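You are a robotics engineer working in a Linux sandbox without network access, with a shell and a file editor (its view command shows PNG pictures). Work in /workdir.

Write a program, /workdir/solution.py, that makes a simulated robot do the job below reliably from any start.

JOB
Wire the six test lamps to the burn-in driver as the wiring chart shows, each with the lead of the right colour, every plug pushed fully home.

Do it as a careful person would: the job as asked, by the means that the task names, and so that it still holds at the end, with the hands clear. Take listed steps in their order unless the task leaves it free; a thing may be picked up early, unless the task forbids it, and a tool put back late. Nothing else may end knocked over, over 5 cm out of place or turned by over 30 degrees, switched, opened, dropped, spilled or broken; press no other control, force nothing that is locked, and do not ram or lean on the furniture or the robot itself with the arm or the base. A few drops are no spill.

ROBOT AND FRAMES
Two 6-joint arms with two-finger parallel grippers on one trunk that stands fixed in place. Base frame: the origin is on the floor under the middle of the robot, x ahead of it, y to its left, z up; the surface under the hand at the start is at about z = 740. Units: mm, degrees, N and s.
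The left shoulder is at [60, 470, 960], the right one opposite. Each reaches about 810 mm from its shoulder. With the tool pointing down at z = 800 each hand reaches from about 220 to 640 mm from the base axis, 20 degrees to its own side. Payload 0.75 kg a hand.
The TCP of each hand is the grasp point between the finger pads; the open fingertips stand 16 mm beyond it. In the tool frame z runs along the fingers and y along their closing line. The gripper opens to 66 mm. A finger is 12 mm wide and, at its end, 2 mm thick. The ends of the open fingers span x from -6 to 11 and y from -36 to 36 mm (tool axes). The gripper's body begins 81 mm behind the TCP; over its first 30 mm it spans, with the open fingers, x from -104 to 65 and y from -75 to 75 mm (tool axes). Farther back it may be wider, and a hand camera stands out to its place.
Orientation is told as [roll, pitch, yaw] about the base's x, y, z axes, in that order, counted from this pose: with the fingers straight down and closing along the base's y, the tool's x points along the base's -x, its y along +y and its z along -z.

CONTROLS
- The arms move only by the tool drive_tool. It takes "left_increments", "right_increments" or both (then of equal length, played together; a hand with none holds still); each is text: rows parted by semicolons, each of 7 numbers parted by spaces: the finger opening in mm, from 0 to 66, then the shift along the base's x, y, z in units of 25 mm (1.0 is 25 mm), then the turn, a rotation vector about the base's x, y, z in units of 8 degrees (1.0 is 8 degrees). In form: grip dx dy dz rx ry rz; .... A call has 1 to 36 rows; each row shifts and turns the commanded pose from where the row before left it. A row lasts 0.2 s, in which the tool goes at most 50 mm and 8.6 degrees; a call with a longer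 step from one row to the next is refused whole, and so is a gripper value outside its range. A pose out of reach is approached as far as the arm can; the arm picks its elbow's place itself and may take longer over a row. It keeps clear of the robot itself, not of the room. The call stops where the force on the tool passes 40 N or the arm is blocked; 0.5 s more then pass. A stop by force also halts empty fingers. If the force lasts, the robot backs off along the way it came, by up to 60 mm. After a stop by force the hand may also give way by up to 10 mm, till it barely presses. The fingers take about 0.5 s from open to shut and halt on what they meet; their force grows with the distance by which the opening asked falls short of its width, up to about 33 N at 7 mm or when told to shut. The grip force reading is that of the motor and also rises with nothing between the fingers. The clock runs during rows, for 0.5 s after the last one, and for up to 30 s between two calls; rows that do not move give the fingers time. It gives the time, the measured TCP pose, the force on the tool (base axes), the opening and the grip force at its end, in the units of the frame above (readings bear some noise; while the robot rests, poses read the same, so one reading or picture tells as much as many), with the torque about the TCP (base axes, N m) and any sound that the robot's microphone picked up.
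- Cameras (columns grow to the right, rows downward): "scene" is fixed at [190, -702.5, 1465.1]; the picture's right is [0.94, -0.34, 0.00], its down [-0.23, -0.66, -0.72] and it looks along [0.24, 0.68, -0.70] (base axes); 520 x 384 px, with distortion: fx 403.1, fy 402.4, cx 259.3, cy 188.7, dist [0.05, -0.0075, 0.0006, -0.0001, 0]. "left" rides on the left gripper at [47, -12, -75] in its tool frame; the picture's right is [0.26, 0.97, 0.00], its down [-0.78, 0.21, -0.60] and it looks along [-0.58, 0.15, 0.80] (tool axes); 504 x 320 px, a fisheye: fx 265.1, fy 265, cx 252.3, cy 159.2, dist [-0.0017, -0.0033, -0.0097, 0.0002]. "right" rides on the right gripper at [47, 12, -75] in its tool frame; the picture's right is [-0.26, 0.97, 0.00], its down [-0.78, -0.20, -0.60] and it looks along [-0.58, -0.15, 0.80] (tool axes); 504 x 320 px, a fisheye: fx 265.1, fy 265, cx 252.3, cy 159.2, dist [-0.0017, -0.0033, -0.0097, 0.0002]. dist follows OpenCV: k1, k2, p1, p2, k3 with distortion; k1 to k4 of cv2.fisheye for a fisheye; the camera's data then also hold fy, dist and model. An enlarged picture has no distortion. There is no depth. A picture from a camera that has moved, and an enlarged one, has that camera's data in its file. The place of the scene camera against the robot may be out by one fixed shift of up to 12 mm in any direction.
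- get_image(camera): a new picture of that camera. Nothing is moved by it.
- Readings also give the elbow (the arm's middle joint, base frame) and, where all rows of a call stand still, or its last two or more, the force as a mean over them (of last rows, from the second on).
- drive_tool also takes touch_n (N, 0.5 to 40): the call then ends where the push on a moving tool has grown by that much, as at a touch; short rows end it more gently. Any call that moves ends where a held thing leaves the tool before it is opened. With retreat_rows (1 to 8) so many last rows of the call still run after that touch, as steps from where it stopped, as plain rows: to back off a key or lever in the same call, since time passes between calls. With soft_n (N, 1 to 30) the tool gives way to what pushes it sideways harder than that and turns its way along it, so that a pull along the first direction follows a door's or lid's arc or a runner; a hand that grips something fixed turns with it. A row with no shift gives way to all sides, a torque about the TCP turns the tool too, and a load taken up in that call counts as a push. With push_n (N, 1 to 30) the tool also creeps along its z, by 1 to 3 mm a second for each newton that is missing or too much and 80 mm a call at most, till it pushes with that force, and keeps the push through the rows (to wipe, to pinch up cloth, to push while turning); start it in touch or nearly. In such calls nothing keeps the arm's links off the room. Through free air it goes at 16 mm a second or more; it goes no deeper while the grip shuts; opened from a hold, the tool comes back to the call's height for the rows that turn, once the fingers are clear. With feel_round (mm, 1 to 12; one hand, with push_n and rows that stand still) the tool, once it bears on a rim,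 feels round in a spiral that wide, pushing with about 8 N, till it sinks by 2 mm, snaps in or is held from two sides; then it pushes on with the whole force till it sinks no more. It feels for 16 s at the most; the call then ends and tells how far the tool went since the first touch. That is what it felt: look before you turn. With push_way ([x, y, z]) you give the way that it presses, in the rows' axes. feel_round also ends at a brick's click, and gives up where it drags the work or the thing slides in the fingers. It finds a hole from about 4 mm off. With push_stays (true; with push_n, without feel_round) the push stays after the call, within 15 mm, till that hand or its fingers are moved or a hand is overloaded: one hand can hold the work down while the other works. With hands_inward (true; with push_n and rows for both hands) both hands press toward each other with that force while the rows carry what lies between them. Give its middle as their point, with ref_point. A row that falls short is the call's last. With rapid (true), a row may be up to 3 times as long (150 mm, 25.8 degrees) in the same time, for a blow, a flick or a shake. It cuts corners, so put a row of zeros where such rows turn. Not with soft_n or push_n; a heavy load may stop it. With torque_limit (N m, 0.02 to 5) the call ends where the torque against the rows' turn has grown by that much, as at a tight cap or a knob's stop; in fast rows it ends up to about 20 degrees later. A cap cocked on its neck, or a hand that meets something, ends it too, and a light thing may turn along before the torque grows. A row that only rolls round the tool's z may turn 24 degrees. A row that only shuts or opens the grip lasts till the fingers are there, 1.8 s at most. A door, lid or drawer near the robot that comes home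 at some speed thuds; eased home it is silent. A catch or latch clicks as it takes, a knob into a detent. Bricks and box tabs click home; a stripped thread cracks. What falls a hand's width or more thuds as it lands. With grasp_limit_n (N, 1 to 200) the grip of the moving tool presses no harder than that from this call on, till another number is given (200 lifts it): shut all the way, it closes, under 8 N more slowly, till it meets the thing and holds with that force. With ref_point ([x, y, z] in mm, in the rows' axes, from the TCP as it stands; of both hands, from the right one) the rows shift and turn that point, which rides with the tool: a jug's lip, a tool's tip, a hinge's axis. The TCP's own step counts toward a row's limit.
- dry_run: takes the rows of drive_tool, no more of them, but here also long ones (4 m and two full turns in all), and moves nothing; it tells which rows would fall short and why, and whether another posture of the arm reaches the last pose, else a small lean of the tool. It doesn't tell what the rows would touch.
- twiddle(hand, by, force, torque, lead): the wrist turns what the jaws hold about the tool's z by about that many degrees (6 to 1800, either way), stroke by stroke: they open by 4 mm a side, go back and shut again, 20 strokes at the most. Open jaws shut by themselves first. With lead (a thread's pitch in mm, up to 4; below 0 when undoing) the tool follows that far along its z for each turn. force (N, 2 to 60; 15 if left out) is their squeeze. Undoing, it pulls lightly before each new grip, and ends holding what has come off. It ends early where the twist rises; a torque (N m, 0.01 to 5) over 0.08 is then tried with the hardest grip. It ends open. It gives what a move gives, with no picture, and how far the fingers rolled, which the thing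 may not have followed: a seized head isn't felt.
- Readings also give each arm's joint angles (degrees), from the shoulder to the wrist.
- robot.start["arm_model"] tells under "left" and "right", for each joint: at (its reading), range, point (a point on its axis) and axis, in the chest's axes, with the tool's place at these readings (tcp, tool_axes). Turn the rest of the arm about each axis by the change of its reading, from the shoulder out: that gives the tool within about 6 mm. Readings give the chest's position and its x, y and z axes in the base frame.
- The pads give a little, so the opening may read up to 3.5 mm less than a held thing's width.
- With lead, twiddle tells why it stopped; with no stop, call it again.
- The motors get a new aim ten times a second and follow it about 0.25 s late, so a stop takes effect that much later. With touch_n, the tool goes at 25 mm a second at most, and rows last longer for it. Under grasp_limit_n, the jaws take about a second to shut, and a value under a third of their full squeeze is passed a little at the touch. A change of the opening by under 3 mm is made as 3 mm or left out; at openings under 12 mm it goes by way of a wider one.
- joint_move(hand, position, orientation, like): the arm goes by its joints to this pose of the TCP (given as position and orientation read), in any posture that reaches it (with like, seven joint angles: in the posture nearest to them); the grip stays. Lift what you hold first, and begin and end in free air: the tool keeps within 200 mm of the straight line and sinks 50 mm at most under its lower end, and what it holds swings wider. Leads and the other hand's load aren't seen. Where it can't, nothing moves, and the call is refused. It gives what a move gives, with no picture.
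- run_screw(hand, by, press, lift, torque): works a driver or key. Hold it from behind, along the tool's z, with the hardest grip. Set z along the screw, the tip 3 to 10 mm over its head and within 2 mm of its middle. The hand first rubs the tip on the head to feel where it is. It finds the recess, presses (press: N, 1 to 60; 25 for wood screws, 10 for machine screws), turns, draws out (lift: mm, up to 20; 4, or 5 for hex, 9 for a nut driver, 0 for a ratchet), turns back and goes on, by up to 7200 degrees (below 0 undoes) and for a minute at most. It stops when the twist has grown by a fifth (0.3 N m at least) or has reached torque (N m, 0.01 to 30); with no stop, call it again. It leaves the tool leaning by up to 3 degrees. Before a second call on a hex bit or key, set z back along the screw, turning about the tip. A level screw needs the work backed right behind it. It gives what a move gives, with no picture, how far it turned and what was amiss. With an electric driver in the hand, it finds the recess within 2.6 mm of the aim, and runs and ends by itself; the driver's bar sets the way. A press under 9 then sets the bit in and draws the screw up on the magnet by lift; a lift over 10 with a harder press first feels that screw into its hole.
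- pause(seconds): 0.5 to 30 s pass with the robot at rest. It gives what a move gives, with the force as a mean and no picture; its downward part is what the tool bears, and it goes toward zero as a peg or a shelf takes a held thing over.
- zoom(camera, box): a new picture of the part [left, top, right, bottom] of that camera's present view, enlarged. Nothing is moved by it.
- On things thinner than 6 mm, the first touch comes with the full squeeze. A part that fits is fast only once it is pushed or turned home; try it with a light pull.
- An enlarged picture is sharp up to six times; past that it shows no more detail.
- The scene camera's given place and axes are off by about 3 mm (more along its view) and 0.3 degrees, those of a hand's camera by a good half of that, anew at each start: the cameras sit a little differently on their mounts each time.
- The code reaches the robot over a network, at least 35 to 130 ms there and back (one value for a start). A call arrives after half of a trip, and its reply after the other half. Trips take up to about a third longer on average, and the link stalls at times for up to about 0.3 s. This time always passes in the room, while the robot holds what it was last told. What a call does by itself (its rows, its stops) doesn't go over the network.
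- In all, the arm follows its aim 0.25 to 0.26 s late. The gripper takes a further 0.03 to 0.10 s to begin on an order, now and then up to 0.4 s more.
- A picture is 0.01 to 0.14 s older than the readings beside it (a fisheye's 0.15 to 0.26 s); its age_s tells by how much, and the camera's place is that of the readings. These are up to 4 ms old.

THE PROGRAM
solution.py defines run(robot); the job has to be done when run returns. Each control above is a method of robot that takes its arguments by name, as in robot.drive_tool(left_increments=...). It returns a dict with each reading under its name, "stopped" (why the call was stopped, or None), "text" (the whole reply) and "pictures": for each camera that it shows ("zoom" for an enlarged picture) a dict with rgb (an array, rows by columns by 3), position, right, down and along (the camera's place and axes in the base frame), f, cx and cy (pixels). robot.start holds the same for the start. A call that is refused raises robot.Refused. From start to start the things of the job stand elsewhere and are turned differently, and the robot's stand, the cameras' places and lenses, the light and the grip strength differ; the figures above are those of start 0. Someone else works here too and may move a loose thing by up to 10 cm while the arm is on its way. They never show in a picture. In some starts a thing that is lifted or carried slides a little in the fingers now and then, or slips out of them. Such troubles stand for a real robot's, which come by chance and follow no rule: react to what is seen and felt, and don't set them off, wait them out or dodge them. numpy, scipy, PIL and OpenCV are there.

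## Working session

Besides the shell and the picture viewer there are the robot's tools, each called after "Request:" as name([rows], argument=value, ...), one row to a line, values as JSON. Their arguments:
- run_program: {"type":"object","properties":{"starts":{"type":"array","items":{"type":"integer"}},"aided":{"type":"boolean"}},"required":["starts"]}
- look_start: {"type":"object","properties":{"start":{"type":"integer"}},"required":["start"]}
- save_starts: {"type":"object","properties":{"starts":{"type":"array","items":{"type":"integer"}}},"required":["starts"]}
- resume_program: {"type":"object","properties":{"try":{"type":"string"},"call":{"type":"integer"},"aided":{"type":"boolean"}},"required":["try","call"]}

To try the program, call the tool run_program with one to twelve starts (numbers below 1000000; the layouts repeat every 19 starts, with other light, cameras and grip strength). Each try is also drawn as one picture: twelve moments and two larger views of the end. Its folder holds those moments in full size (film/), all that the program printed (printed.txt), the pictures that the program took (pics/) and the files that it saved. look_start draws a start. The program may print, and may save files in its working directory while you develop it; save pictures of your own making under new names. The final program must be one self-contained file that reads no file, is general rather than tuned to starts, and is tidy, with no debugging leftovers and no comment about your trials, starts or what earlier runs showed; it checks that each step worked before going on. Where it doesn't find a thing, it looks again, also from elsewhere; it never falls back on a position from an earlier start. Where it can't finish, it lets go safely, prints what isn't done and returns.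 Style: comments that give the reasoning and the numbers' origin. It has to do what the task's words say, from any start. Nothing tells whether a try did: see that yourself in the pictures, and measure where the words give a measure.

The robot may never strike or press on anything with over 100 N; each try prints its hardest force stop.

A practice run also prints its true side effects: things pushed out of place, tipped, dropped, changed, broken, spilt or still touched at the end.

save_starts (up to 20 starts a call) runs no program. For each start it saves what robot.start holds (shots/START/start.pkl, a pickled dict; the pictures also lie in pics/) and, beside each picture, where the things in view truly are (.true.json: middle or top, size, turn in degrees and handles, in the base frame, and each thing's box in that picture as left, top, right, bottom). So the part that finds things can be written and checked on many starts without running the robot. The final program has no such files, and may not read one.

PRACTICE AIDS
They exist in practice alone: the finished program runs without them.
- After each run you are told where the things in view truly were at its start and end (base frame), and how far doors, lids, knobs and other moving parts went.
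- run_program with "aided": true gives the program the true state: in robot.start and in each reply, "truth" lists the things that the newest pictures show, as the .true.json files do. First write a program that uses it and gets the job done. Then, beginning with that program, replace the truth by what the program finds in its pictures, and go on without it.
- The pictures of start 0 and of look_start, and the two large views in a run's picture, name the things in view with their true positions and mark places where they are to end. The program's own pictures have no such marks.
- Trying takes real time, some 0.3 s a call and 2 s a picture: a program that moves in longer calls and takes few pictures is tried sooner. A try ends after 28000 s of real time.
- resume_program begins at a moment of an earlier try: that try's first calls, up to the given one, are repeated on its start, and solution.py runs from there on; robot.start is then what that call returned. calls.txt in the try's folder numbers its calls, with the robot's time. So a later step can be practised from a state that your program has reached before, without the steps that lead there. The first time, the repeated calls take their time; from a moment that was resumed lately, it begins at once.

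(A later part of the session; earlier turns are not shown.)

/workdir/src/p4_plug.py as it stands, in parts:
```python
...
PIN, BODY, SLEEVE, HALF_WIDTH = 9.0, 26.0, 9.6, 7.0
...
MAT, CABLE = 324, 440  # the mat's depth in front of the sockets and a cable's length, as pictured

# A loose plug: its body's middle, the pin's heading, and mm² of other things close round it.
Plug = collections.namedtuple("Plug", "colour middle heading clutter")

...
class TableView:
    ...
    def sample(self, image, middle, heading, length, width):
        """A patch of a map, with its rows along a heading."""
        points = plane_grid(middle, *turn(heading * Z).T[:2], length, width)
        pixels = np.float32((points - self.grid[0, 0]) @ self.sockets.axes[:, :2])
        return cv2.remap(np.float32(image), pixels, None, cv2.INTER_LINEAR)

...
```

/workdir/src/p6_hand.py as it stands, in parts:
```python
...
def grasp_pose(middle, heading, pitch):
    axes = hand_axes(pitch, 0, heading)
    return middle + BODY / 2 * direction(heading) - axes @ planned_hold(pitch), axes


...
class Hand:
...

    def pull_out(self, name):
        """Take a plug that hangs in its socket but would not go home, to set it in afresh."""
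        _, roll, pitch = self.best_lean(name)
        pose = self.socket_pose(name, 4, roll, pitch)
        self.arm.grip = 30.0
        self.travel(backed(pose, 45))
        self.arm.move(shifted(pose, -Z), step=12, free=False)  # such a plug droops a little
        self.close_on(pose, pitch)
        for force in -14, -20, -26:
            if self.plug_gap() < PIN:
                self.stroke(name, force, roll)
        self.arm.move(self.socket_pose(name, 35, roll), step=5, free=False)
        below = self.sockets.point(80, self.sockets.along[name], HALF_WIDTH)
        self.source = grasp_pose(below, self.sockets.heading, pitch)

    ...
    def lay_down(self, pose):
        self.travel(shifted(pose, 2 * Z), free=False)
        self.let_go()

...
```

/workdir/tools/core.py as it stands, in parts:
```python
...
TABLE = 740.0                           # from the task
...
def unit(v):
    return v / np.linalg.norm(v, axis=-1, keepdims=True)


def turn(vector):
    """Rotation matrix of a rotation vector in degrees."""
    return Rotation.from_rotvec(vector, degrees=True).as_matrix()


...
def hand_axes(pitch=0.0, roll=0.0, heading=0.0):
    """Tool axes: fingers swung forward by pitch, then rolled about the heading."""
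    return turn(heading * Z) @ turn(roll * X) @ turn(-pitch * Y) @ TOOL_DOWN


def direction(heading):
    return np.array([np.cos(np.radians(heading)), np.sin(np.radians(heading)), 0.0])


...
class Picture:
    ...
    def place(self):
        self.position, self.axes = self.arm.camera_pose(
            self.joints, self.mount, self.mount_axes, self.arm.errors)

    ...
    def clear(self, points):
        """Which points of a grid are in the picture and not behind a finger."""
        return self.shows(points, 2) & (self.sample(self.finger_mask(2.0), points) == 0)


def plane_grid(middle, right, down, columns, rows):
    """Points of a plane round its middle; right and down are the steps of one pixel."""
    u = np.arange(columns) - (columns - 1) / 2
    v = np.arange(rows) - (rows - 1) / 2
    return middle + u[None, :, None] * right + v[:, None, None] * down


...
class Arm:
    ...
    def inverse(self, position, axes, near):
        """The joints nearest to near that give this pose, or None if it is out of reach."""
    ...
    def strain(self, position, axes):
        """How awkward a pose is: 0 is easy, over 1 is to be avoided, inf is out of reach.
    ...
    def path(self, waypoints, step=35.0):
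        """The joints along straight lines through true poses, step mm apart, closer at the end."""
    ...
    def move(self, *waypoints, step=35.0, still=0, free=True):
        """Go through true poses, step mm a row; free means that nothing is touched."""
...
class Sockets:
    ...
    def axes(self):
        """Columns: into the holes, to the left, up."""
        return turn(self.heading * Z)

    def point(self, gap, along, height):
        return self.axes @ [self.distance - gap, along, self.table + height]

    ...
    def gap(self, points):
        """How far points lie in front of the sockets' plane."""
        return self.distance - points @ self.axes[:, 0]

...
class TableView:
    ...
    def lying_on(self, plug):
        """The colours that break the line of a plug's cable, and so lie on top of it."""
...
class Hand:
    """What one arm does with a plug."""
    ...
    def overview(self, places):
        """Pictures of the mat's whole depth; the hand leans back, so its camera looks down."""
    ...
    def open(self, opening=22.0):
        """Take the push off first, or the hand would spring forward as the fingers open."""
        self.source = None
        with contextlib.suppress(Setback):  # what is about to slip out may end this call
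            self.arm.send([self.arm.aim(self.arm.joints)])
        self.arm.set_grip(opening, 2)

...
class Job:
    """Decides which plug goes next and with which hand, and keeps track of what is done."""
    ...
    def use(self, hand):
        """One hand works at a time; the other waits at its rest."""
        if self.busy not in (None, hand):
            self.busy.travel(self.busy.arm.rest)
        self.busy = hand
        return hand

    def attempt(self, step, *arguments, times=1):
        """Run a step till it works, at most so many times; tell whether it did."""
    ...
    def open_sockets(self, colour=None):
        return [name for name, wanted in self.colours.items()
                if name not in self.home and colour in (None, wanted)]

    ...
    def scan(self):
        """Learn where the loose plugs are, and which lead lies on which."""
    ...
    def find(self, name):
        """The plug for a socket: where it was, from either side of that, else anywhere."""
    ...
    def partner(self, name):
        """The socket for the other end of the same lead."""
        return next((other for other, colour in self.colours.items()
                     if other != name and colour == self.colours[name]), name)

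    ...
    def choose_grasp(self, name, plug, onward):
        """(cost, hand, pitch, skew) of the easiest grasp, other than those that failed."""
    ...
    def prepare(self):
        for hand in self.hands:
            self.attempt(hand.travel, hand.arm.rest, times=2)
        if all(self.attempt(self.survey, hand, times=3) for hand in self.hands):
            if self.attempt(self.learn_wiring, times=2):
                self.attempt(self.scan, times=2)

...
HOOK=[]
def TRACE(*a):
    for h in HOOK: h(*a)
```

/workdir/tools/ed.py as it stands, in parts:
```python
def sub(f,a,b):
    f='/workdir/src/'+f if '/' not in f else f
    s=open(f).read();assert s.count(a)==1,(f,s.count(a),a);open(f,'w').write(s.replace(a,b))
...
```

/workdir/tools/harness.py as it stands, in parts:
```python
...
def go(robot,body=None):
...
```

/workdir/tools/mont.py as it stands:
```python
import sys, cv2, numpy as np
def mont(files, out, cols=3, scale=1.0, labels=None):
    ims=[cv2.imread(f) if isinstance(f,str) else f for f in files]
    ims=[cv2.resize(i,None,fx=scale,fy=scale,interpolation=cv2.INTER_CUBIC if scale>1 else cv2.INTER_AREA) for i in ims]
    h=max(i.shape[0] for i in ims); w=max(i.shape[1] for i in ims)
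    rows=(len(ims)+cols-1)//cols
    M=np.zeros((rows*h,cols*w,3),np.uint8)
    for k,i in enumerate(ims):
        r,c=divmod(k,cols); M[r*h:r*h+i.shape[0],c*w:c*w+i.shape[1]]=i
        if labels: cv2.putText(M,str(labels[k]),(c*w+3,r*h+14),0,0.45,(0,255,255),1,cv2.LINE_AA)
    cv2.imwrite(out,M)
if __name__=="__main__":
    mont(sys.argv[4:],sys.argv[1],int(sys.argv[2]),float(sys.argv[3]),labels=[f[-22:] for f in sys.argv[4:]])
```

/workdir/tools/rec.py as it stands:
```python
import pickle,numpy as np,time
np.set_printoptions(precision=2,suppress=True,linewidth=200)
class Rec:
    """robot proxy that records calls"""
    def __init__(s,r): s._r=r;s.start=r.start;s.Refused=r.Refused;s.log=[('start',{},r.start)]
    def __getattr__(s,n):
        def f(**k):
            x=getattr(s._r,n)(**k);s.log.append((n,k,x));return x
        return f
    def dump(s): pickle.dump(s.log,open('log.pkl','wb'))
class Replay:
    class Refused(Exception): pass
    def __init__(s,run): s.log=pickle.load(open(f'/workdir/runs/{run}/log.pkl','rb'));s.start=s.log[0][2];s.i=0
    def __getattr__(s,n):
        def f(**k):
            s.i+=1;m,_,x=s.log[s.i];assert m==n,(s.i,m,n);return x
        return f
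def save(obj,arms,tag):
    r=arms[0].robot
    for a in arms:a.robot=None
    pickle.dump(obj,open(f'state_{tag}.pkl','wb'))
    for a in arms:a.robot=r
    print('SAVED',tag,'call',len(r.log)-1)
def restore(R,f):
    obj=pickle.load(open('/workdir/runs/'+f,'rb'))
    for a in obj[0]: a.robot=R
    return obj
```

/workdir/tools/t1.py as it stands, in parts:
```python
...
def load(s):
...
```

View /workdir/runs/027_start17/film.png

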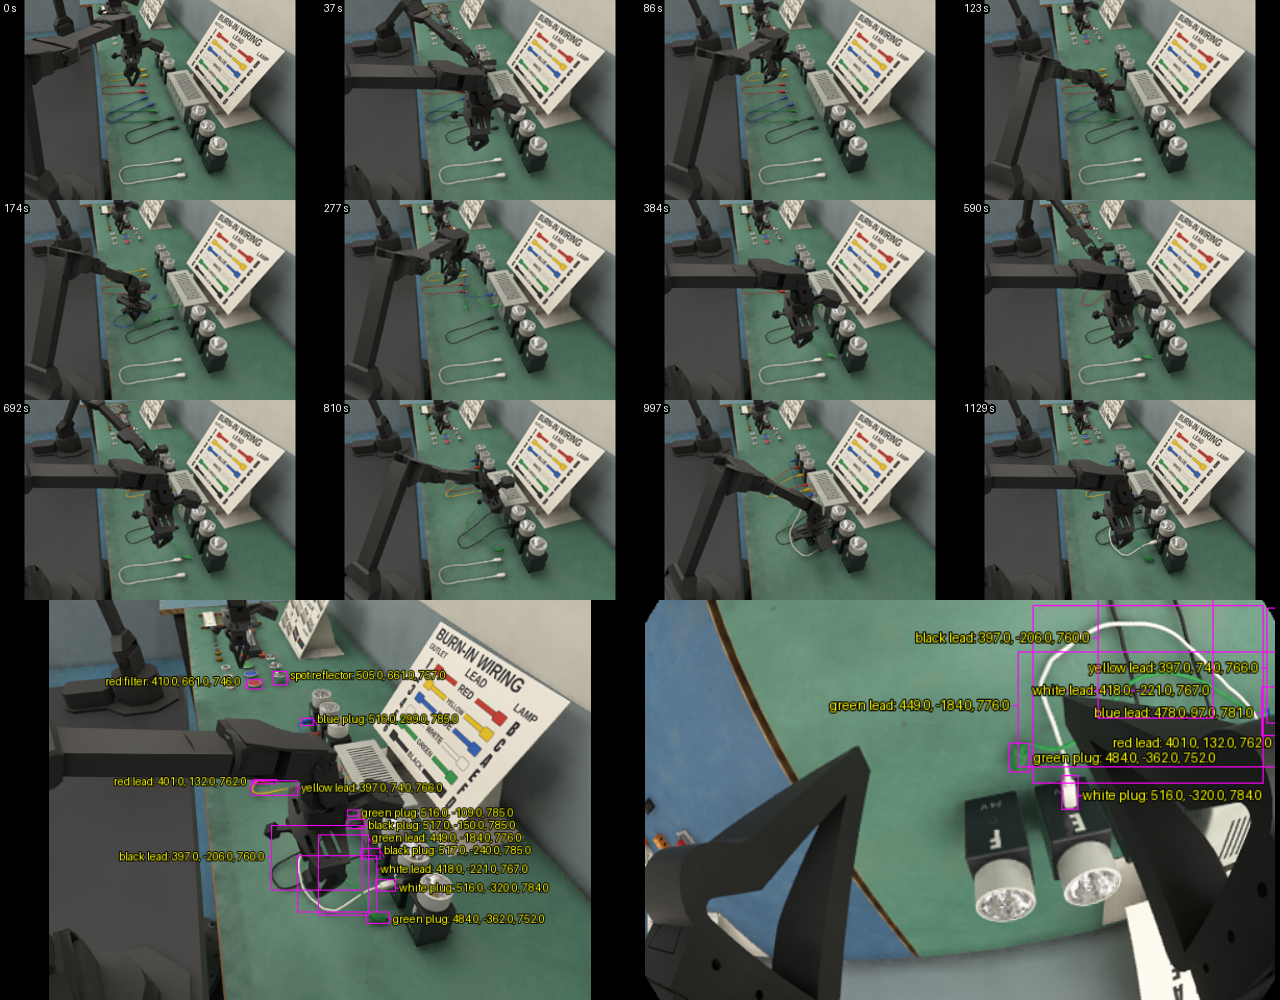

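```bash
cd /workdir && cat tools/calls.py tools/pic.py; python3 tools/calls.py 027_start17 green 250-269 345-374; ls runs/027_start17 | tr '\n' ' ' | cut -c1-1500
```

```text
import sys; sys.path.insert(0,'/workdir/tools')
from rec import *
R=Replay(sys.argv[1]);col=sys.argv[2]
for rng in sys.argv[3:]:
  a,b=map(int,rng.split('-'))
  for i in range(a,b+1):
    n,k,x=R.log[i]
    h='left' if 'left_increments' in k or k.get('camera')=='left' else 'right'
    rows=k.get(h+'_increments');s=''
    if rows:
        r=np.array([[float(v) for v in q.split()] for q in rows.split(';')]);s='n%d g%d d%s'%(len(r),r[0,0],np.round(r[:,1:4].sum(0)*25).astype(int))
    T=' '.join('(%d,%d,%d|%d,%d)'%(*t['centre'],(t['yaw']+270)%360-180,t.get('tilt',0)) for t in x.get('truth') or [] if t['name'].endswith('plug') and t['name'].startswith(col))
    print(i,n[:4],h[0],s,*([np.round(x[h+'_position']).astype(int),'F',np.round(x[h+'_contact_force']).astype(int),x[h+'_gripper_width']] if rows else []),T,str(x.get('heard',''))[:8],(x.get('stopped') or '')[:18],list(x.get('pictures') or []) or '')
import sys; sys.path.insert(0,'/workdir/tools')
from rec import *
from mont import mont
def plugs(x,c=''): return ' '.join('%s(%d,%d,%d|%d,%d)'%(t['name'][:3],*t['centre'],(t['yaw']+270)%360-180,t.get('tilt',0)) for t in x.get('truth') or [] if t['name'].endswith('plug') and t['name'].startswith(c))
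if __name__=='__main__':
    ims=[];L=[]
    for a in sys.argv[1:]:
        if 'start' in a: R=Replay(a);run=a;continue
        i=int(a)
        while not R.log[i][2].get('pictures'): i+=1
        P=R.log[i][2]['pictures'];k=R.log[i][1].get('camera');p=P.get('zoom') or P.get(k) or list(P.values())[0]
        ims.append(np.ascontiguousarray(np.uint8(p['rgb'])[...,::-1]));L.append(f'{run} {i}');print(run,i,plugs(R.log[i][2]))
    mont(ims,'/workdir/tmp/m.png',min(len(ims),3 if len(ims)>4 else 2),1.0,L)
250 driv r n3 g0 d[0 0 0] [420 -70 760] F [-12 -17   5] 12.5 (516,-109,785|-3,90) (424,-76,750|-21,75)   
251 driv r n15 g0 d[  32 -334   77] [ 451 -387  833] F [16 18 -5] 12.5 (516,-109,785|-3,90) (451,-387,822|-2,76)   
252 zoom r  (516,-109,785|-3,90) (451,-387,822|-2,76)   ['zoom']
253 driv r n6 g0 d[ 35  -2 -44] [ 489 -391  800] F [ 5 10  6] 12.5 (516,-109,785|-3,89) (490,-391,788|-1,82)   
254 driv r n4 g0 d[15  1  5] [ 499 -392  800] F [-14   4   4] 12.5 (516,-109,785|-3,90) (501,-392,789|-1,82)   
255 driv r n5 g0 d[ 6 -1  0] [ 504 -392  801] F [-15   6   2] 12.5 (516,-109,785|-3,90) (506,-392,789|-1,81)   
256 driv r n2 g0 d[8 0 8] [ 506 -392  802] F [-17   6   4] 12.5 (516,-109,785|-3,90) (507,-392,790|-1,82)   
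257 driv r n5 g0 d[  6 -14   5] [ 508 -398  802] F [-16  10   2] 12.8 (516,-109,785|-3,90) (507,-393,790|-1,81)   
258 driv r n5 g0 d[-11  17 -13] [ 507 -392  802] F [-12   2   5] 12.5 (516,-109,785|-3,90) (508,-392,790|-2,81)   
259 driv r n1 g0 d[0 8 1] [ 507 -389  802] F [-10   2   4] 12.5 (516,-109,785|-3,90) (507,-389,790|-2,81)   
260 driv r n2 g22 d[0 0 0] [ 507 -391  802] F [-7 -1  4] 22.5 (516,-109,785|-3,90) (498,-349,747|-25,90)   
261 driv r n3 g22 d[-21 -11   8] [ 487 -403  797] F [15  4 -7] 22.5 (516,-109,785|-3,90) (498,-349,747|-25,90)   
262 driv r n1 g8 d[0 0 0] [ 486 -403  798] F [10  3 -8] 7.2 (516,-109,785|-3,90) (498,-349,747|-25,90)   
263 driv r n4 g8 d[  8   3 -11] [ 494 -401  798] F [-14  -4   3] 7.2 (516,-109,785|-3,90) (498,-349,747|-25,90)   
264 driv r n5 g8 d[ 15 -18  15] [ 515 -416  817] F [2 0 5] 7.2 (516,-109,785|-3,90) (498,-349,747|-25,90)   
265 driv r n5 g8 d[  6  17 -15] [ 516 -401  799] F [-15  -5   3] 7.2 (516,-109,785|-3,90) (498,-349,747|-25,90)   
266 driv r n1 g8 d[ 0 -1  0] [ 516 -401  799] F [-13  -3   3] 7.2 (516,-109,785|-3,90) (498,-349,747|-25,90)   
267 driv r n2 g22 d[0 0 0] [ 516 -402  799] F [-12  -3   2] 22.2 (516,-109,785|-3,90) (498,-349,747|-25,90)   
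268 driv r n4 g22 d[-20   0  53] [ 499 -402  840] F [16  3 -7] 22.2 (516,-109,785|-3,90) (498,-349,747|-25,90)   
269 driv r n8 g66 d[-2 11 44] [ 496 -388  894] F [-20  -3  -1] 66.0 (516,-109,785|-3,90) (498,-349,747|-25,90)   
345 driv r n4 g22 d[-6 10 47] [ 383 -232  808] F [ -1  -1 -10] 21.5 (516,-109,785|-4,89) (460,-294,748|6,90)   
346 driv r n11 g66 d[ 61 -85  34] [ 446 -312  857] F [-15  -5   1] 66.0 (516,-109,785|-4,89) (460,-294,748|6,90)   
347 get_ r  (516,-109,785|-4,89) (460,-294,748|6,90)   ['right']
348 driv r n6 g50 d[ -8  21 -12] [ 439 -293  834] F [14  6 -5] 50.0 (516,-109,785|-4,89) (460,-294,748|6,90)   
349 get_ r  (516,-109,785|-4,89) (460,-294,748|6,90)   ['right']
350 driv r n8 g3 d[ 15   1 -53] [ 452 -291  780] F [14  6 -8] 2.5 (516,-109,785|-4,89) (460,-294,748|6,90)   
351 driv r n1 g25 d[0 0 0] [ 452 -291  780] F [15  6 -8] 24.5 (516,-109,785|-4,89) (460,-294,748|6,90)   
352 driv r n4 g25 d[ -5  -6 -36] [ 452 -293  759] F [4 2 6] 24.5 (516,-109,785|-4,89) (460,-294,748|6,90)   
353 driv r n3 g0 d[0 0 0] [ 452 -293  759] F [-2  0  5] 14.0 (516,-109,785|-4,89) (460,-295,748|7,90)   
354 driv r n8 g0 d[   0 -105   81] [ 448 -391  831] F [16 12 -6] 14.0 (516,-109,785|-4,89) (455,-391,819|0,91)   
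355 zoom r  (516,-109,785|-4,89) (455,-391,819|0,91)   ['zoom']
356 driv r n6 g0 d[ 36  -3 -43] [ 488 -393  797] F [4 8 5] 14.0 (516,-109,785|-4,89) (495,-393,785|0,91)   
357 driv r n4 g0 d[14  1  4] [ 497 -393  797] F [-15   4   2] 14.0 (516,-109,785|-4,89) (504,-394,786|0,91)   
358 driv r n4 g0 d[ 6 -1  0] [ 500 -393  796] F [-20   4   4] 14.0 (516,-109,785|-4,89) (507,-393,785|0,90)   
359 driv r n2 g0 d[7 0 7] [ 501 -393  796] F [-15   7   4] 14.0 (516,-109,785|-4,89) (507,-393,785|-1,90)   
360 driv r n5 g0 d[ 6 -9  5] [ 505 -397  799] F [-6  9 -2] 12.5 (516,-109,785|-3,89) (507,-393,787|-1,84)   
361 driv r n5 g0 d[-11  13 -12] [ 505 -393  798] F [-16   1   2] 12.5 (516,-109,785|-3,89) (507,-393,786|-1,83)   
362 driv r n6 g0 d[ 19 -14  17] [ 510 -398  800] F [-12   7   1] 12.5 (516,-109,785|-3,89) (508,-394,788|-1,78)   
363 driv r n5 g0 d[-15  14 -16] [ 507 -393  798] F [-14   2   2] 12.5 (516,-109,785|-3,89) (505,-393,786|-1,76)   
364 driv r n1 g0 d[-3  7  0] [ 506 -389  798] F [-14  -1   1] 12.5 (516,-109,785|-3,89) (505,-390,786|-1,76)   
365 driv r n2 g22 d[0 0 0] [ 507 -391  798] F [-4  0  3] 22.5 (516,-109,785|-4,89) (490,-358,747|-27,90)   
366 driv r n3 g22 d[-17  -9  13] [ 488 -400  799] F [17  4 -7] 22.5 (516,-109,785|-4,89) (490,-358,747|-27,90)   
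367 driv r n1 g8 d[0 0 0] [ 488 -400  799] F [12  4 -8] 9.0 (516,-109,785|-4,89) (490,-358,747|-27,90)   
368 driv r n4 g8 d[  8   0 -12] [ 497 -402  799] F [-15  -1   3] 9.0 (516,-109,785|-4,89) (490,-358,747|-27,90)   
369 driv r n5 g8 d[ 17 -11  15] [ 520 -414  818] F [-4  1  4] 9.0 (516,-109,785|-4,89) (490,-358,747|-27,90)   
370 driv r n5 g8 d[  5  14 -15] [ 519 -412  816] F [ 2 -2  5] 8.8 (516,-109,785|-4,89) (490,-358,747|-27,90)  stopped in row 3 ( 
371 driv r n1 g8 d[ 0  2 -7] [ 520 -412  816] F [-10  -4  10] 8.8 (516,-109,785|-4,89) (490,-358,747|-27,90)   
372 driv r n2 g22 d[0 0 0] [ 519 -413  815] F [-11  -4  10] 20.8 (516,-109,785|-4,89) (490,-358,747|-27,90)   
373 driv r n4 g22 d[-11 -11  54] [ 510 -420  855] F [15  1 -6] 21.5 (516,-109,785|-4,89) (490,-358,747|-27,90)   
374 driv r n6 g66 d[-14  37  24] [ 495 -385  891] F [-19  -4  -2] 66.0 (516,-109,785|-4,89) (490,-358,747|-27,90)   
calls.txt draw_134.jpg draw_339.jpg draw_544.jpg draw_563.jpg draw_700.jpg draw_719.jpg draw_751.jpg film film.png hold_104.jpg hold_157.jpg hold_186.jpg hold_237.jpg hold_253.jpg hold_309.jpg hold_356.jpg hold_390.jpg hold_425.jpg hold_455.jpg hold_483.jpg hold_511.jpg hold_580.jpg hold_608.jpg hold_640.jpg hold_674.jpg hold_737.jpg hold_772.jpg insp_124.jpg insp_175.jpg insp_206.jpg insp_243.jpg insp_271.jpg insp_331.jpg insp_376.jpg insp_410.jpg insp_443.jpg insp_473.jpg insp_501.jpg insp_531.jpg insp_598.jpg insp_626.jpg insp_664.jpg insp_692.jpg insp_743.jpg insp_794.jpg insp_844.jpg insp_846.jpg insp_848.jpg insp_850.jpg insp_852.jpg insp_854.jpg insp_857.jpg insp_859.jpg insp_861.jpg insp_863.jpg insp_865.jpg log.pkl pics printed.txt solution.py state_123.pkl state_144.pkl state_174.pkl state_226.pkl state_242.pkl state_270.pkl state_330.pkl state_345.pkl state_375.pkl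 state_409.pkl state_442.pkl state_472.pkl state_500.pkl state_530.pkl state_550.pkl state_569.pkl state_597.pkl state_625.pkl state_663.pkl state_691.pkl state_710.pkl state_725.pkl state_742.pkl state_761.pkl state_793.pkl state_801.pkl state_811.pkl state_821.pkl state_831.pkl state_88.pkl trace.txt zooms.pkl 
```

```bash
cd /workdir && cat tools/t10.py tools/rec.py tools/t8.py tools/mont.py; ls runs | tr '\n' ' ' | tail -c 900; ls runs/026_start3
```

```text
import sys; sys.path.insert(0,'/workdir/tools')
from core import *
from rec import *
from mont import mont
ims=[];L=[]
for s in map(int,sys.argv[1:]):
    O=pickle.load(open(f'/workdir/runs/026_start{s}/over.pkl','rb'));best=None
    for p,S,c in O:
        g=plane_grid(S.point(185,-45,2),-S.axes[:,1],-S.axes[:,0],880,370)
        q=p.clear(g)*unit(p.position-g)[...,2];im=p.sample(p.rgb,g)
        if best is None: best,M=q,im*(q>0)[...,None]
        else: M=np.where((q>best)[...,None],im,M);best=np.maximum(q,best)
    ims.append(np.uint8(M)[...,::-1].copy());L.append(s)
print([round(c,1) for _,_,c in O])
mont(ims,'/workdir/tmp/m.png',2,1.0,L)
import pickle,numpy as np,time
np.set_printoptions(precision=2,suppress=True,linewidth=200)
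class Rec:
    """robot proxy that records calls"""
    def __init__(s,r): s._r=r;s.start=r.start;s.Refused=r.Refused;s.log=[('start',{},r.start)]
    def __getattr__(s,n):
        def f(**k):
            x=getattr(s._r,n)(**k);s.log.append((n,k,x));return x
        return f
    def dump(s): pickle.dump(s.log,open('log.pkl','wb'))
class Replay:
    class Refused(Exception): pass
    def __init__(s,run): s.log=pickle.load(open(f'/workdir/runs/{run}/log.pkl','rb'));s.start=s.log[0][2];s.i=0
    def __getattr__(s,n):
        def f(**k):
            s.i+=1;m,_,x=s.log[s.i];assert m==n,(s.i,m,n);return x
        return f
def save(obj,arms,tag):
    r=arms[0].robot
    for a in arms:a.robot=None
    pickle.dump(obj,open(f'state_{tag}.pkl','wb'))
    for a in arms:a.robot=r
    print('SAVED',tag,'call',len(r.log)-1)
def restore(R,f):
    obj=pickle.load(open('/workdir/runs/'+f,'rb'))
    for a in obj[0]: a.robot=R
    return obj
import sys,glob; sys.path.insert(0,'/workdir/tools')
import core
from core import *
from rec import *
CH=dict(red='1B',yellow='2C',blue='3A',white='4E',green='5F',black='6D')
class S: pass
for s in map(int,sys.argv[1:]):
    O=pickle.load(open(f'/workdir/runs/026_start{s}/over.pkl','rb'));r=S();r.start=pickle.load(open(f'/workdir/shots/{s}/start.pkl','rb'))
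    j=Job(r)
    for h,k in zip(j.hands,(0,4)): h.sockets=O[k][1];h.arm=h.sockets.arm;h.overview=lambda p,k=k:[o[0] for o in O[k:k+4]]
    j.use=lambda h:h;core.read_chart=lambda v:CH;core.print=lambda *a:0;j.learn_wiring();j.scan();o=''
    while n:=j.next_socket(): o+=n;j.home[n]=0
    print(s,o,{c:v for c,v in j.lying_on.items() if v})
import sys, cv2, numpy as np
def mont(files, out, cols=3, scale=1.0, labels=None):
    ims=[cv2.imread(f) if isinstance(f,str) else f for f in files]
    ims=[cv2.resize(i,None,fx=scale,fy=scale,interpolation=cv2.INTER_CUBIC if scale>1 else cv2.INTER_AREA) for i in ims]
    h=max(i.shape[0] for i in ims); w=max(i.shape[1] for i in ims)
    rows=(len(ims)+cols-1)//cols
    M=np.zeros((rows*h,cols*w,3),np.uint8)
    for k,i in enumerate(ims):
        r,c=divmod(k,cols); M[r*h:r*h+i.shape[0],c*w:c*w+i.shape[1]]=i
        if labels: cv2.putText(M,str(labels[k]),(c*w+3,r*h+14),0,0.45,(0,255,255),1,cv2.LINE_AA)
    cv2.imwrite(out,M)
if __name__=="__main__":
    mont(sys.argv[4:],sys.argv[1],int(sys.argv[2]),float(sys.argv[3]),labels=[f[-22:] for f in sys.argv[4:]])
002_start0 003_start0 004_start0 005_start0 006_start0 007_start0 008_start0 009_start0 010_start0 011_start0 012_start0 013_start0 014_start0 015_start0 016_start0 017_start0 018_start0 018_start1 018_start13 018_start16 018_start4 018_start8 019_start0 019_start1 020_start1 021_start1 022_start0 022_start1 022_start4 023_start0 023_start1 023_start4 024_start0 024_start1 024_start2 024_start3 024_start4 024_start5 025_start0 025_start10 025_start11 025_start12 025_start2 025_start5 025_start6 025_start7 025_start8 025_start9 026_start0 026_start1 026_start10 026_start12 026_start13 026_start14 026_start15 026_start3 026_start4 026_start5 026_start6 026_start9 027_start0 027_start1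 027_start12 027_start13 027_start14 027_start15 027_start16 027_start17 027_start18 027_start3 027_start4 027_start5 calls.txt
film
film.png
log.pkl
over.pkl
pics
printed.txt
solution.py
trace.txt
zooms.pkl
```

```bash
cd /workdir && cp -r src tmp/src_v3 && cp tools/core.py tmp/core_v3.py && cat > tools/t13.py <<'E'
import sys; sys.path.insert(0,'/workdir/tools')
import core
from core import *
from rec import *
for s in map(int,sys.argv[1:]):
    R=Replay(f'027_start{s}');j=Job(R);O=[]
    for h in j.hands:
        def ov(p,h=h):
            P=Hand.overview(h,p);O.extend((q,h.sockets,0) for q in P);return P
        h.overview=ov
    core.print=lambda *a:0
    j.prepare()
    for h in j.hands: h.arm.robot=None;h.sockets.sightings={}
    pickle.dump(O,open(f'/workdir/tmp/over{s}.pkl','wb'));print(s,len(O),{c:v for c,v in j.lying_on.items() if v})
E
(python3 tools/t13.py 0 1 3 4 5 12 & python3 tools/t13.py 13 14 15 16 17 18; wait); for s in 6 9 10; do cp runs/026_start$s/over.pkl tmp/over$s.pkl; done; sed -i 's#runs/026_start{s}/over.pkl#tmp/over{s}.pkl#' tools/t10.py tools/t8.py; python3 tools/t10.py 0 3 5 12 16 17
```

```text
13 10 {'red': {'yellow'}, 'black': {'white'}}
14 10 {}
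15 10 {}
16 10 {'green': {'black'}, 'black': {'green'}}
17 10 {'blue': {'green'}, 'green': {'blue'}}
18 10 {'green': {'black'}, 'black': {'green'}}
0 10 {'red': {'yellow'}, 'yellow': {'red'}}
1 10 {'red': {'blue'}}
3 10 {'blue': {'green'}, 'green': {'blue'}}
4 10 {'red': {'yellow'}, 'yellow': {'red'}}
5 10 {'red': {'yellow'}, 'yellow': {'red'}, 'blue': {'green'}, 'green': {'blue'}}
12 10 {'red': {'blue'}, 'white': {'black'}, 'black': {'white'}}
[0, 0, 0, 0, 0, 0, 0, 0, 0, 0]
```

View /workdir/tmp/m.png

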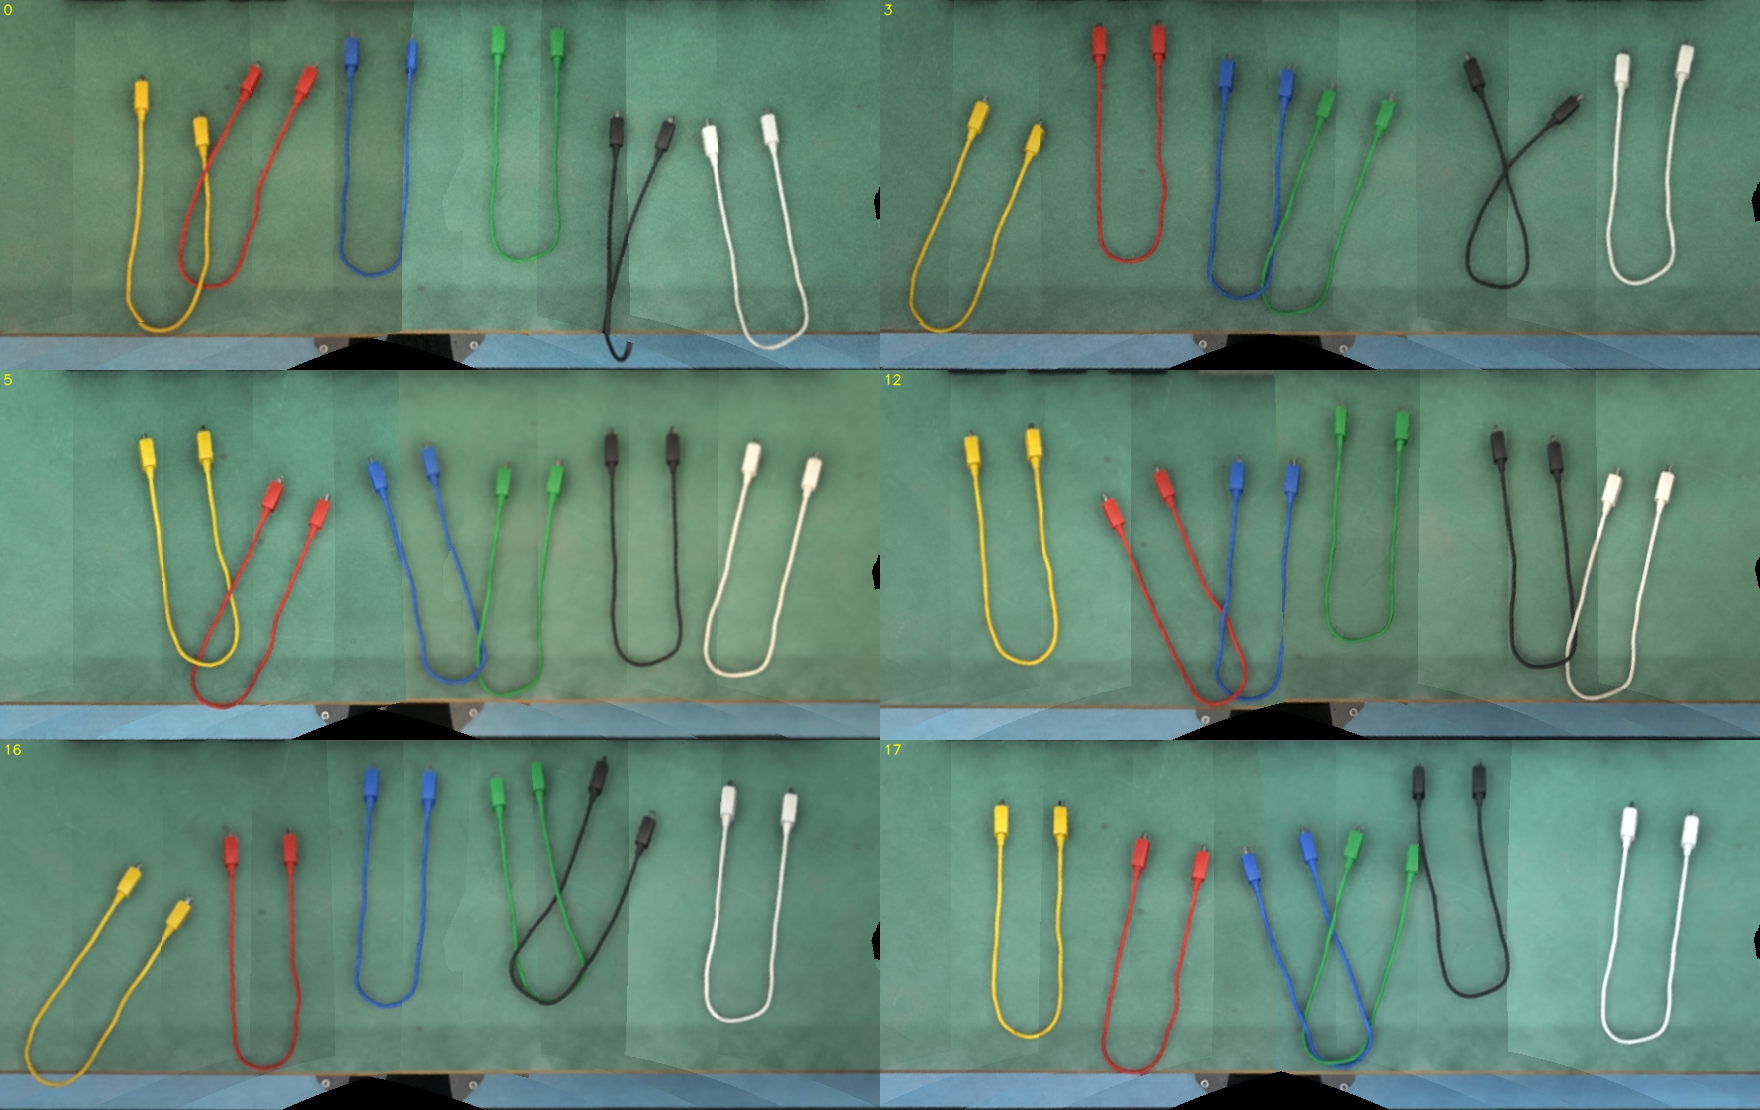

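```bash
cd /workdir && cat > tools/t14.py <<'E'
import sys; sys.path.insert(0,'/workdir/tools')
from core import *
from rec import *
O=pickle.load(open('/workdir/tmp/over17.pkl','rb'))
arm=[o[1].arm for o in O if o[1].arm.hand=='right'][0]
print(arm.limits,arm.pivots,arm.zero_tcp)
for p in (300,0,540),(300,-100,540),(300,-250,540),(300,-400,540),(430,0,520),(430,-200,520),(430,-400,520),(240,0,300),(240,-200,300),(240,-400,300):
    pos=np.array(p,float)+TABLE*Z;out=unit((pos-arm.pivots[0])*[1,1,0]);s=''
    for lean in 0,20,40,50,60,70,80:
        ax=turn(lean*np.cross(out,Z))@hand_axes(20)
        sw=-arm.side*np.degrees(np.arctan2(out[1],out[0]));J=arm.inverse(pos,ax,[sw,35,90,0,50,sw])
        s+=' %d:%.1f%s'%(lean,arm.strain(pos,ax),'' if J is None else '[%d,%d,%d,%d]'%tuple(J[1:5]))
    print(p,s)
E
python3 tools/t14.py; python3 tools/calls.py 027_start12 red 298-315;  python3 tools/calls.py 027_start14 whi 460-474
```

```text
[[-175. -104.    2. -175. -105. -175.]
 [ 175.   70.  178.  175.  126.  175.]] [[  60.  -470.1  912.1]
 [  60.  -470.1  960.1]
 [ 146.1 -361.4 1232.7]
 [ 269.2 -206.  1206.6]
 [ 330.8 -128.2 1193.6]
 [ 329.6 -129.5 1088.8]] [ 328.7 -130.6  993.8]
(300, 0, 540)  0:inf 20:inf 40:3.4[16,37,-24,79] 50:1.3[7,57,-29,61] 60:0.4[1,71,-38,46] 70:0.1[-1,81,-54,34] 80:0.2[-3,89,-81,28]
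(300, -100, 540)  0:inf 20:4.0[13,32,-22,104] 40:0.5[-5,68,-26,70] 50:0.1[-11,80,-32,56] 60:0.0[-15,90,-42,44] 70:0.0[-18,99,-60,34] 80:0.4[-19,106,-87,29]
(300, -250, 540)  0:2.6[0,45,-18,120] 20:0.4[-15,70,-20,93] 40:0.0[-28,91,-27,68] 50:0.0[-34,100,-34,56] 60:0.0[-38,109,-45,46] 70:0.0[-40,117,-62,37] 80:0.3[-42,124,-86,32]
(300, -400, 540)  0:0.7[-17,64,-8,113] 20:0.0[-31,83,-10,90] 40:0.0[-44,100,-18,66] 50:0.0[-50,109,-25,55] 60:0.0[-54,117,-36,44] 70:0.0[-58,125,-51,34] 80:0.2[-60,133,-75,25]
(430, 0, 520)  0:inf 20:inf 40:inf 50:2.6[20,44,-26,56] 60:1.0[13,60,-36,39] 70:0.4[10,71,-57,27] 80:0.9[9,79,-94,23]
(430, -200, 520)  0:inf 20:2.1[6,49,-15,88] 40:0.1[-8,78,-21,56] 50:0.0[-12,88,-29,42] 60:0.0[-16,98,-43,29] 70:0.4[-17,106,-75,20] 80:3.7[-17,112,-118,23]
(430, -400, 520)  0:2.5[3,46,-4,110] 20:0.2[-13,73,-5,80] 40:0.0[-25,95,-8,51] 50:0.0[-30,104,-12,36] 60:0.2[-33,113,-20,21] 70:2.1[-34,120,-61,8] 80:15.9[-34,127,-148,14]
(240, 0, 300)  0:1.1[25,59,-19,89] 20:0.0[12,83,-25,61] 40:0.0[4,102,-45,37] 50:0.0[2,110,-67,29] 60:inf[2,116,-97,28] 70:inf[4,121,-123,36] 80:inf[7,124,-137,47]
(240, -200, 300)  0:0.0[-12,109,-18,75] 20:0.0[-23,123,-28,55] 40:0.0[-30,138,-52,39] 50:0.1[-32,144,-73,35] 60:0.9[-32,150,-98,37] 70:inf[-28,156,-119,46] 80:inf[-21,160,-133,60]
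(240, -400, 300)  0:0.0[-44,132,-10,75] 20:0.0[-58,143,-21,62] 40:0.0[-71,155,-51,63] 50:0.0[-74,161,-68,80] 60:0.1[-75,168,-78,99] 70:inf[-72,174,95,-108] 80:inf[-63,180,88,-106]
298 driv l n11 g66 d[ 16 -27  35] [333 120 852] F [-11  12   0] 65.9 (339,188,747|66,90) (517,50,785|1,89)   
299 get_ l  (339,188,747|66,90) (517,50,785|1,89)   ['left']
300 driv l n4 g66 d[ 0 61 11] [332 180 853] F [ 12 -12  -4] 65.9 (339,188,747|66,90) (517,50,785|1,89)   
301 get_ l  (339,188,747|66,90) (517,50,785|1,89)   ['left']
302 driv l n4 g66 d[-53 -42   0] [281 141 852] F [ 8 -8 -4] 65.9 (339,188,747|66,90) (517,50,785|1,89)   
303 get_ l  (339,188,747|66,90) (517,50,785|1,89)   ['left']
304 driv l n5 g66 d[ 36 -34  58] [317 105 920] F [-14  14  -2] 65.9 (339,188,747|66,90) (517,50,785|1,89)   
305 get_ l  (339,188,747|66,90) (517,50,785|1,89)   ['left']
306 driv l n5 g66 d[ 0 93  9] [317 196 921] F [ 14 -13  -1] 65.9 (339,188,747|66,90) (517,50,785|1,89)   
307 get_ l  (339,188,747|66,90) (517,50,785|1,89)   ['left']
308 driv l n15 g36 d[   5  -45 -169] [323 152 766] F [ 3 -2  7] 35.8 (339,188,747|66,90) (517,50,785|1,89)   
309 driv l n4 g36 d[  5  -3 -10] [324 152 757] F [-12  15  17] 36.8 (339,188,747|66,90) (517,50,785|1,89)   
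310 driv l n3 g2 d[0 0 0] [322 152 757] F [ 2 -4  1] 22.7 (339,189,747|67,90) (517,50,785|1,89)  stopped in row 1 ( 
311 driv l n1 g2 d[ 1  1 -7] [322 152 757] F [-10   9   9] 3.2 (338,190,747|65,90) (517,50,785|1,89)   
312 driv l n2 g36 d[0 0 0] [316 155 757] F [ 5 -5 -4] 25.6 (338,190,747|68,90) (517,50,785|1,89)  stopped in row 1 ( 
313 driv l n1 g36 d[ 1  1 -7] [318 154 757] F [-9  8  9] 36.2 (338,190,747|68,90) (517,50,785|1,89)   
314 driv l n2 g22 d[0 0 0] [319 154 757] F [-7  7  8] 22.4 (338,190,747|68,90) (517,50,785|1,89)   
315 driv l n4 g22 d[ 7 -3 61] [322 156 800] F [ 0 -1 -9] 22.1 (338,190,747|68,90) (517,50,785|1,89)   
460 get_ r  (516,-70,785|2,91) (375,-413,747|-78,90)   ['right']
461 driv r n5 g66 d[-98 -31   5] [ 324 -361  856] F [13  3 -6] 66.0 (516,-70,785|2,91) (375,-413,747|-78,90)   
462 get_ r  (516,-70,785|2,91) (375,-413,747|-78,90)   ['right']
463 driv r n5 g66 d[ -8 -61  69] [ 314 -419  923] F [ 1  1 -9] 66.0 (516,-70,785|2,91) (375,-413,747|-78,90)   
464 get_ r  (516,-70,785|2,91) (375,-413,747|-78,90)   ['right']
465 driv r n5 g66 d[-1 95 -9] [ 315 -328  923] F [-11  -6   0] 66.0 (516,-70,785|2,91) (375,-413,747|-78,90)   
466 get_ r  (516,-70,785|2,91) (375,-413,747|-78,90)   ['right']
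467 driv r n18 g36 d[  49  -50 -157] [ 367 -374  769] F [3 0 6] 35.9 (516,-70,785|2,91) (375,-413,747|-78,90)   
468 driv r n4 g36 d[  7   1 -11] [ 369 -374  757] F [-9 -2  6] 35.9 (516,-70,785|2,91) (375,-413,747|-78,90)   
469 driv r n3 g2 d[0 0 0] [ 369 -374  757] F [-5 -1 -2] 3.4 (516,-70,785|2,91) (376,-413,747|-80,90)  stopped in row 2 ( 
470 driv r n1 g2 d[ 1  0 -5] [ 370 -374  756] F [-7 -2 11] 3.1 (516,-70,785|2,91) (376,-413,747|-80,90)   
471 driv r n2 g36 d[0 0 0] [ 359 -375  757] F [0 0 1] 18.2 (516,-70,785|2,91) (374,-413,747|-75,90)  stopped in row 1 ( 
472 driv r n1 g36 d[ 1  0 -5] [ 356 -377  757] F [-21  -6  27] 33.5 (516,-70,785|2,91) (376,-413,747|-79,90)   
473 driv r n2 g22 d[0 0 0] [ 360 -376  756] F [-10  -3  17] 21.6 (516,-70,785|2,91) (375,-413,747|-77,90)   
474 driv r n4 g22 d[ 7 -1 56] [ 363 -377  798] F [  0   1 -11] 22.6 (516,-70,785|2,91) (377,-413,747|-79,90)   
```

```bash
cd /workdir && cat tools/ed.py && python3 - <<'E'
import sys; sys.path.insert(0,'tools')
from ed import *
sub('src/p6_hand.py','''    def pull_out(self, name):''','''    def aloft(self, place, height):
        """A pose high over a place; the higher it is, the more the hand has to lean outward."""
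        position = np.r_[place[:2], self.sockets.table + height]
        hinge = unit(np.cross(position - self.arm.pivots[0], Z))
        poses = {lean: (position, turn(lean * hinge) @ hand_axes(self.pitch))
                 for lean in range(0, 71, 10)}
        return poses[min(poses, key=lambda lean: self.arm.strain(*poses[lean]) + lean / 80)]

    def lift_out(self, plug, twin):
        """Lift the held plug till its lead hangs free, then lay the lead back on top of the others.

        Its twin at the far end trails out from under them, whichever way they were linked.
        """
        left = direction(plug.heading + 90) + direction(twin.heading + 90)
        middle = (plug.middle + twin.middle) / 2
        bend = middle + 65 * np.cross(Z, left)
        self.arm.move(self.aloft(plug.middle, 90), self.aloft(bend, 280),
                      self.aloft(bend, LEAD + 45), step=20, still=3, free=False)
        TRACE("shot", self)
        # The twin touches down on its pin and topples toward the hand. The cable comes to lie
        # where the hand goes while it sinks by as much: in a U, as it was.
        aside = 30 * Y * np.sign((twin.middle - plug.middle) @ left)
        middle = self.sockets.point(np.clip(self.sockets.gap(middle), 70, 115), middle[1], HALF_WIDTH)
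        self.arm.move(self.aloft(middle + aside + 25 * X, LEAD + 45), step=12, still=3, free=False)
        TRACE("shot", self)
        way = ((aside + 25 * X, LEAD), (aside - 170 * X, LEAD - 190), (-aside - 170 * X, LEAD - 270),
               (-aside, 60))
        self.arm.move(*(self.aloft(middle + shift, height) for shift, height in way),
                      step=18, free=False)
        self.lay_down(grasp_pose(middle - aside, 0.0, self.pitch))

    def pull_out(self, name):''')
sub('src/p4_plug.py','''
# A loose plug:''','''LEAD = CABLE + 60       # from the middle of one plug to the other's pin

# A loose plug:''')
E
python3 tools/build.py; cat > tools/exp1.py <<'E'
import sys; sys.path.insert(0,'/workdir/tools')
from harness import *
def top(O):
    best=None
    for p,S in O:
        g=plane_grid(S.point(185,-45,2),-S.axes[:,1],-S.axes[:,0],880,370)
        q=p.clear(g)*unit(p.position-g)[...,2];im=p.sample(p.rgb,g)
        if best is None: best,M=q,im*(q>0)[...,None]
        else: M=np.where((q>best)[...,None],im,M);best=np.maximum(q,best)
    return np.uint8(M)[...,::-1].copy()
def body(R):
    j=Job(R);O=[]
    for h in j.hands:
        def ov(p,h=h):
            P=Hand.overview(h,p);O.extend((q,h.sockets) for q in P);return P
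        h.overview=ov
    def hook(k,*a):
        if k=='shot':
            x=R.get_image(camera='scene');cv2.imwrite('shot_%03d.jpg'%len(R.log),np.uint8(x['pictures']['scene']['rgb'])[...,::-1])
            print(' '.join('%s(%d,%d,%d)'%(t['name'][:3],*t['centre']) for t in x['truth'] if t['name'].endswith('plug') and t['centre'][2]>756))
    HOOK.append(hook)
    j.prepare();cv2.imwrite('top_0.jpg',top(O));done=set();k=0
    for c in 'green','blue','white','red','yellow','black':
        others={o for o,v in j.lying_on.items() if c in v}|j.lying_on.get(c,set())
        if others-done:
            done.add(c);name=j.open_sockets(c)[0];plug=j.find(name);twin=j.loose[j.partner(name)]
            cost,hand,pitch,skew=j.choose_grasp(name,plug,False);print('lift',c,name,hand.arm.hand,round(cost,1),others)
            j.use(hand)
            if j.attempt(hand.take,plug,pitch,skew): j.attempt(hand.lift_out,plug,twin)
            O.clear();j.scan();k+=1;cv2.imwrite('top_%d.jpg'%k,top(O));print({c:v for c,v in j.lying_on.items() if v})
    core.TRACE('end',j)
E
cat > solution.py <<'E'
import sys; sys.path.insert(0,'/workdir/tools')
from exp1 import go,body
def run(robot): go(robot,body)
E
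```

```text
def sub(f,a,b):
    f='/workdir/src/'+f if '/' not in f else f
    s=open(f).read();assert s.count(a)==1,(f,s.count(a),a);open(f,'w').write(s.replace(a,b))
def cut(f,a,b,new=''):
    f='/workdir/src/'+f if '/' not in f else f
    s=open(f).read();assert s.count(a)==1,(f,s.count(a),a);i=s.index(a);j=s.index(b,i) if b else len(s);open(f,'w').write(s[:i]+new+s[j:])
```

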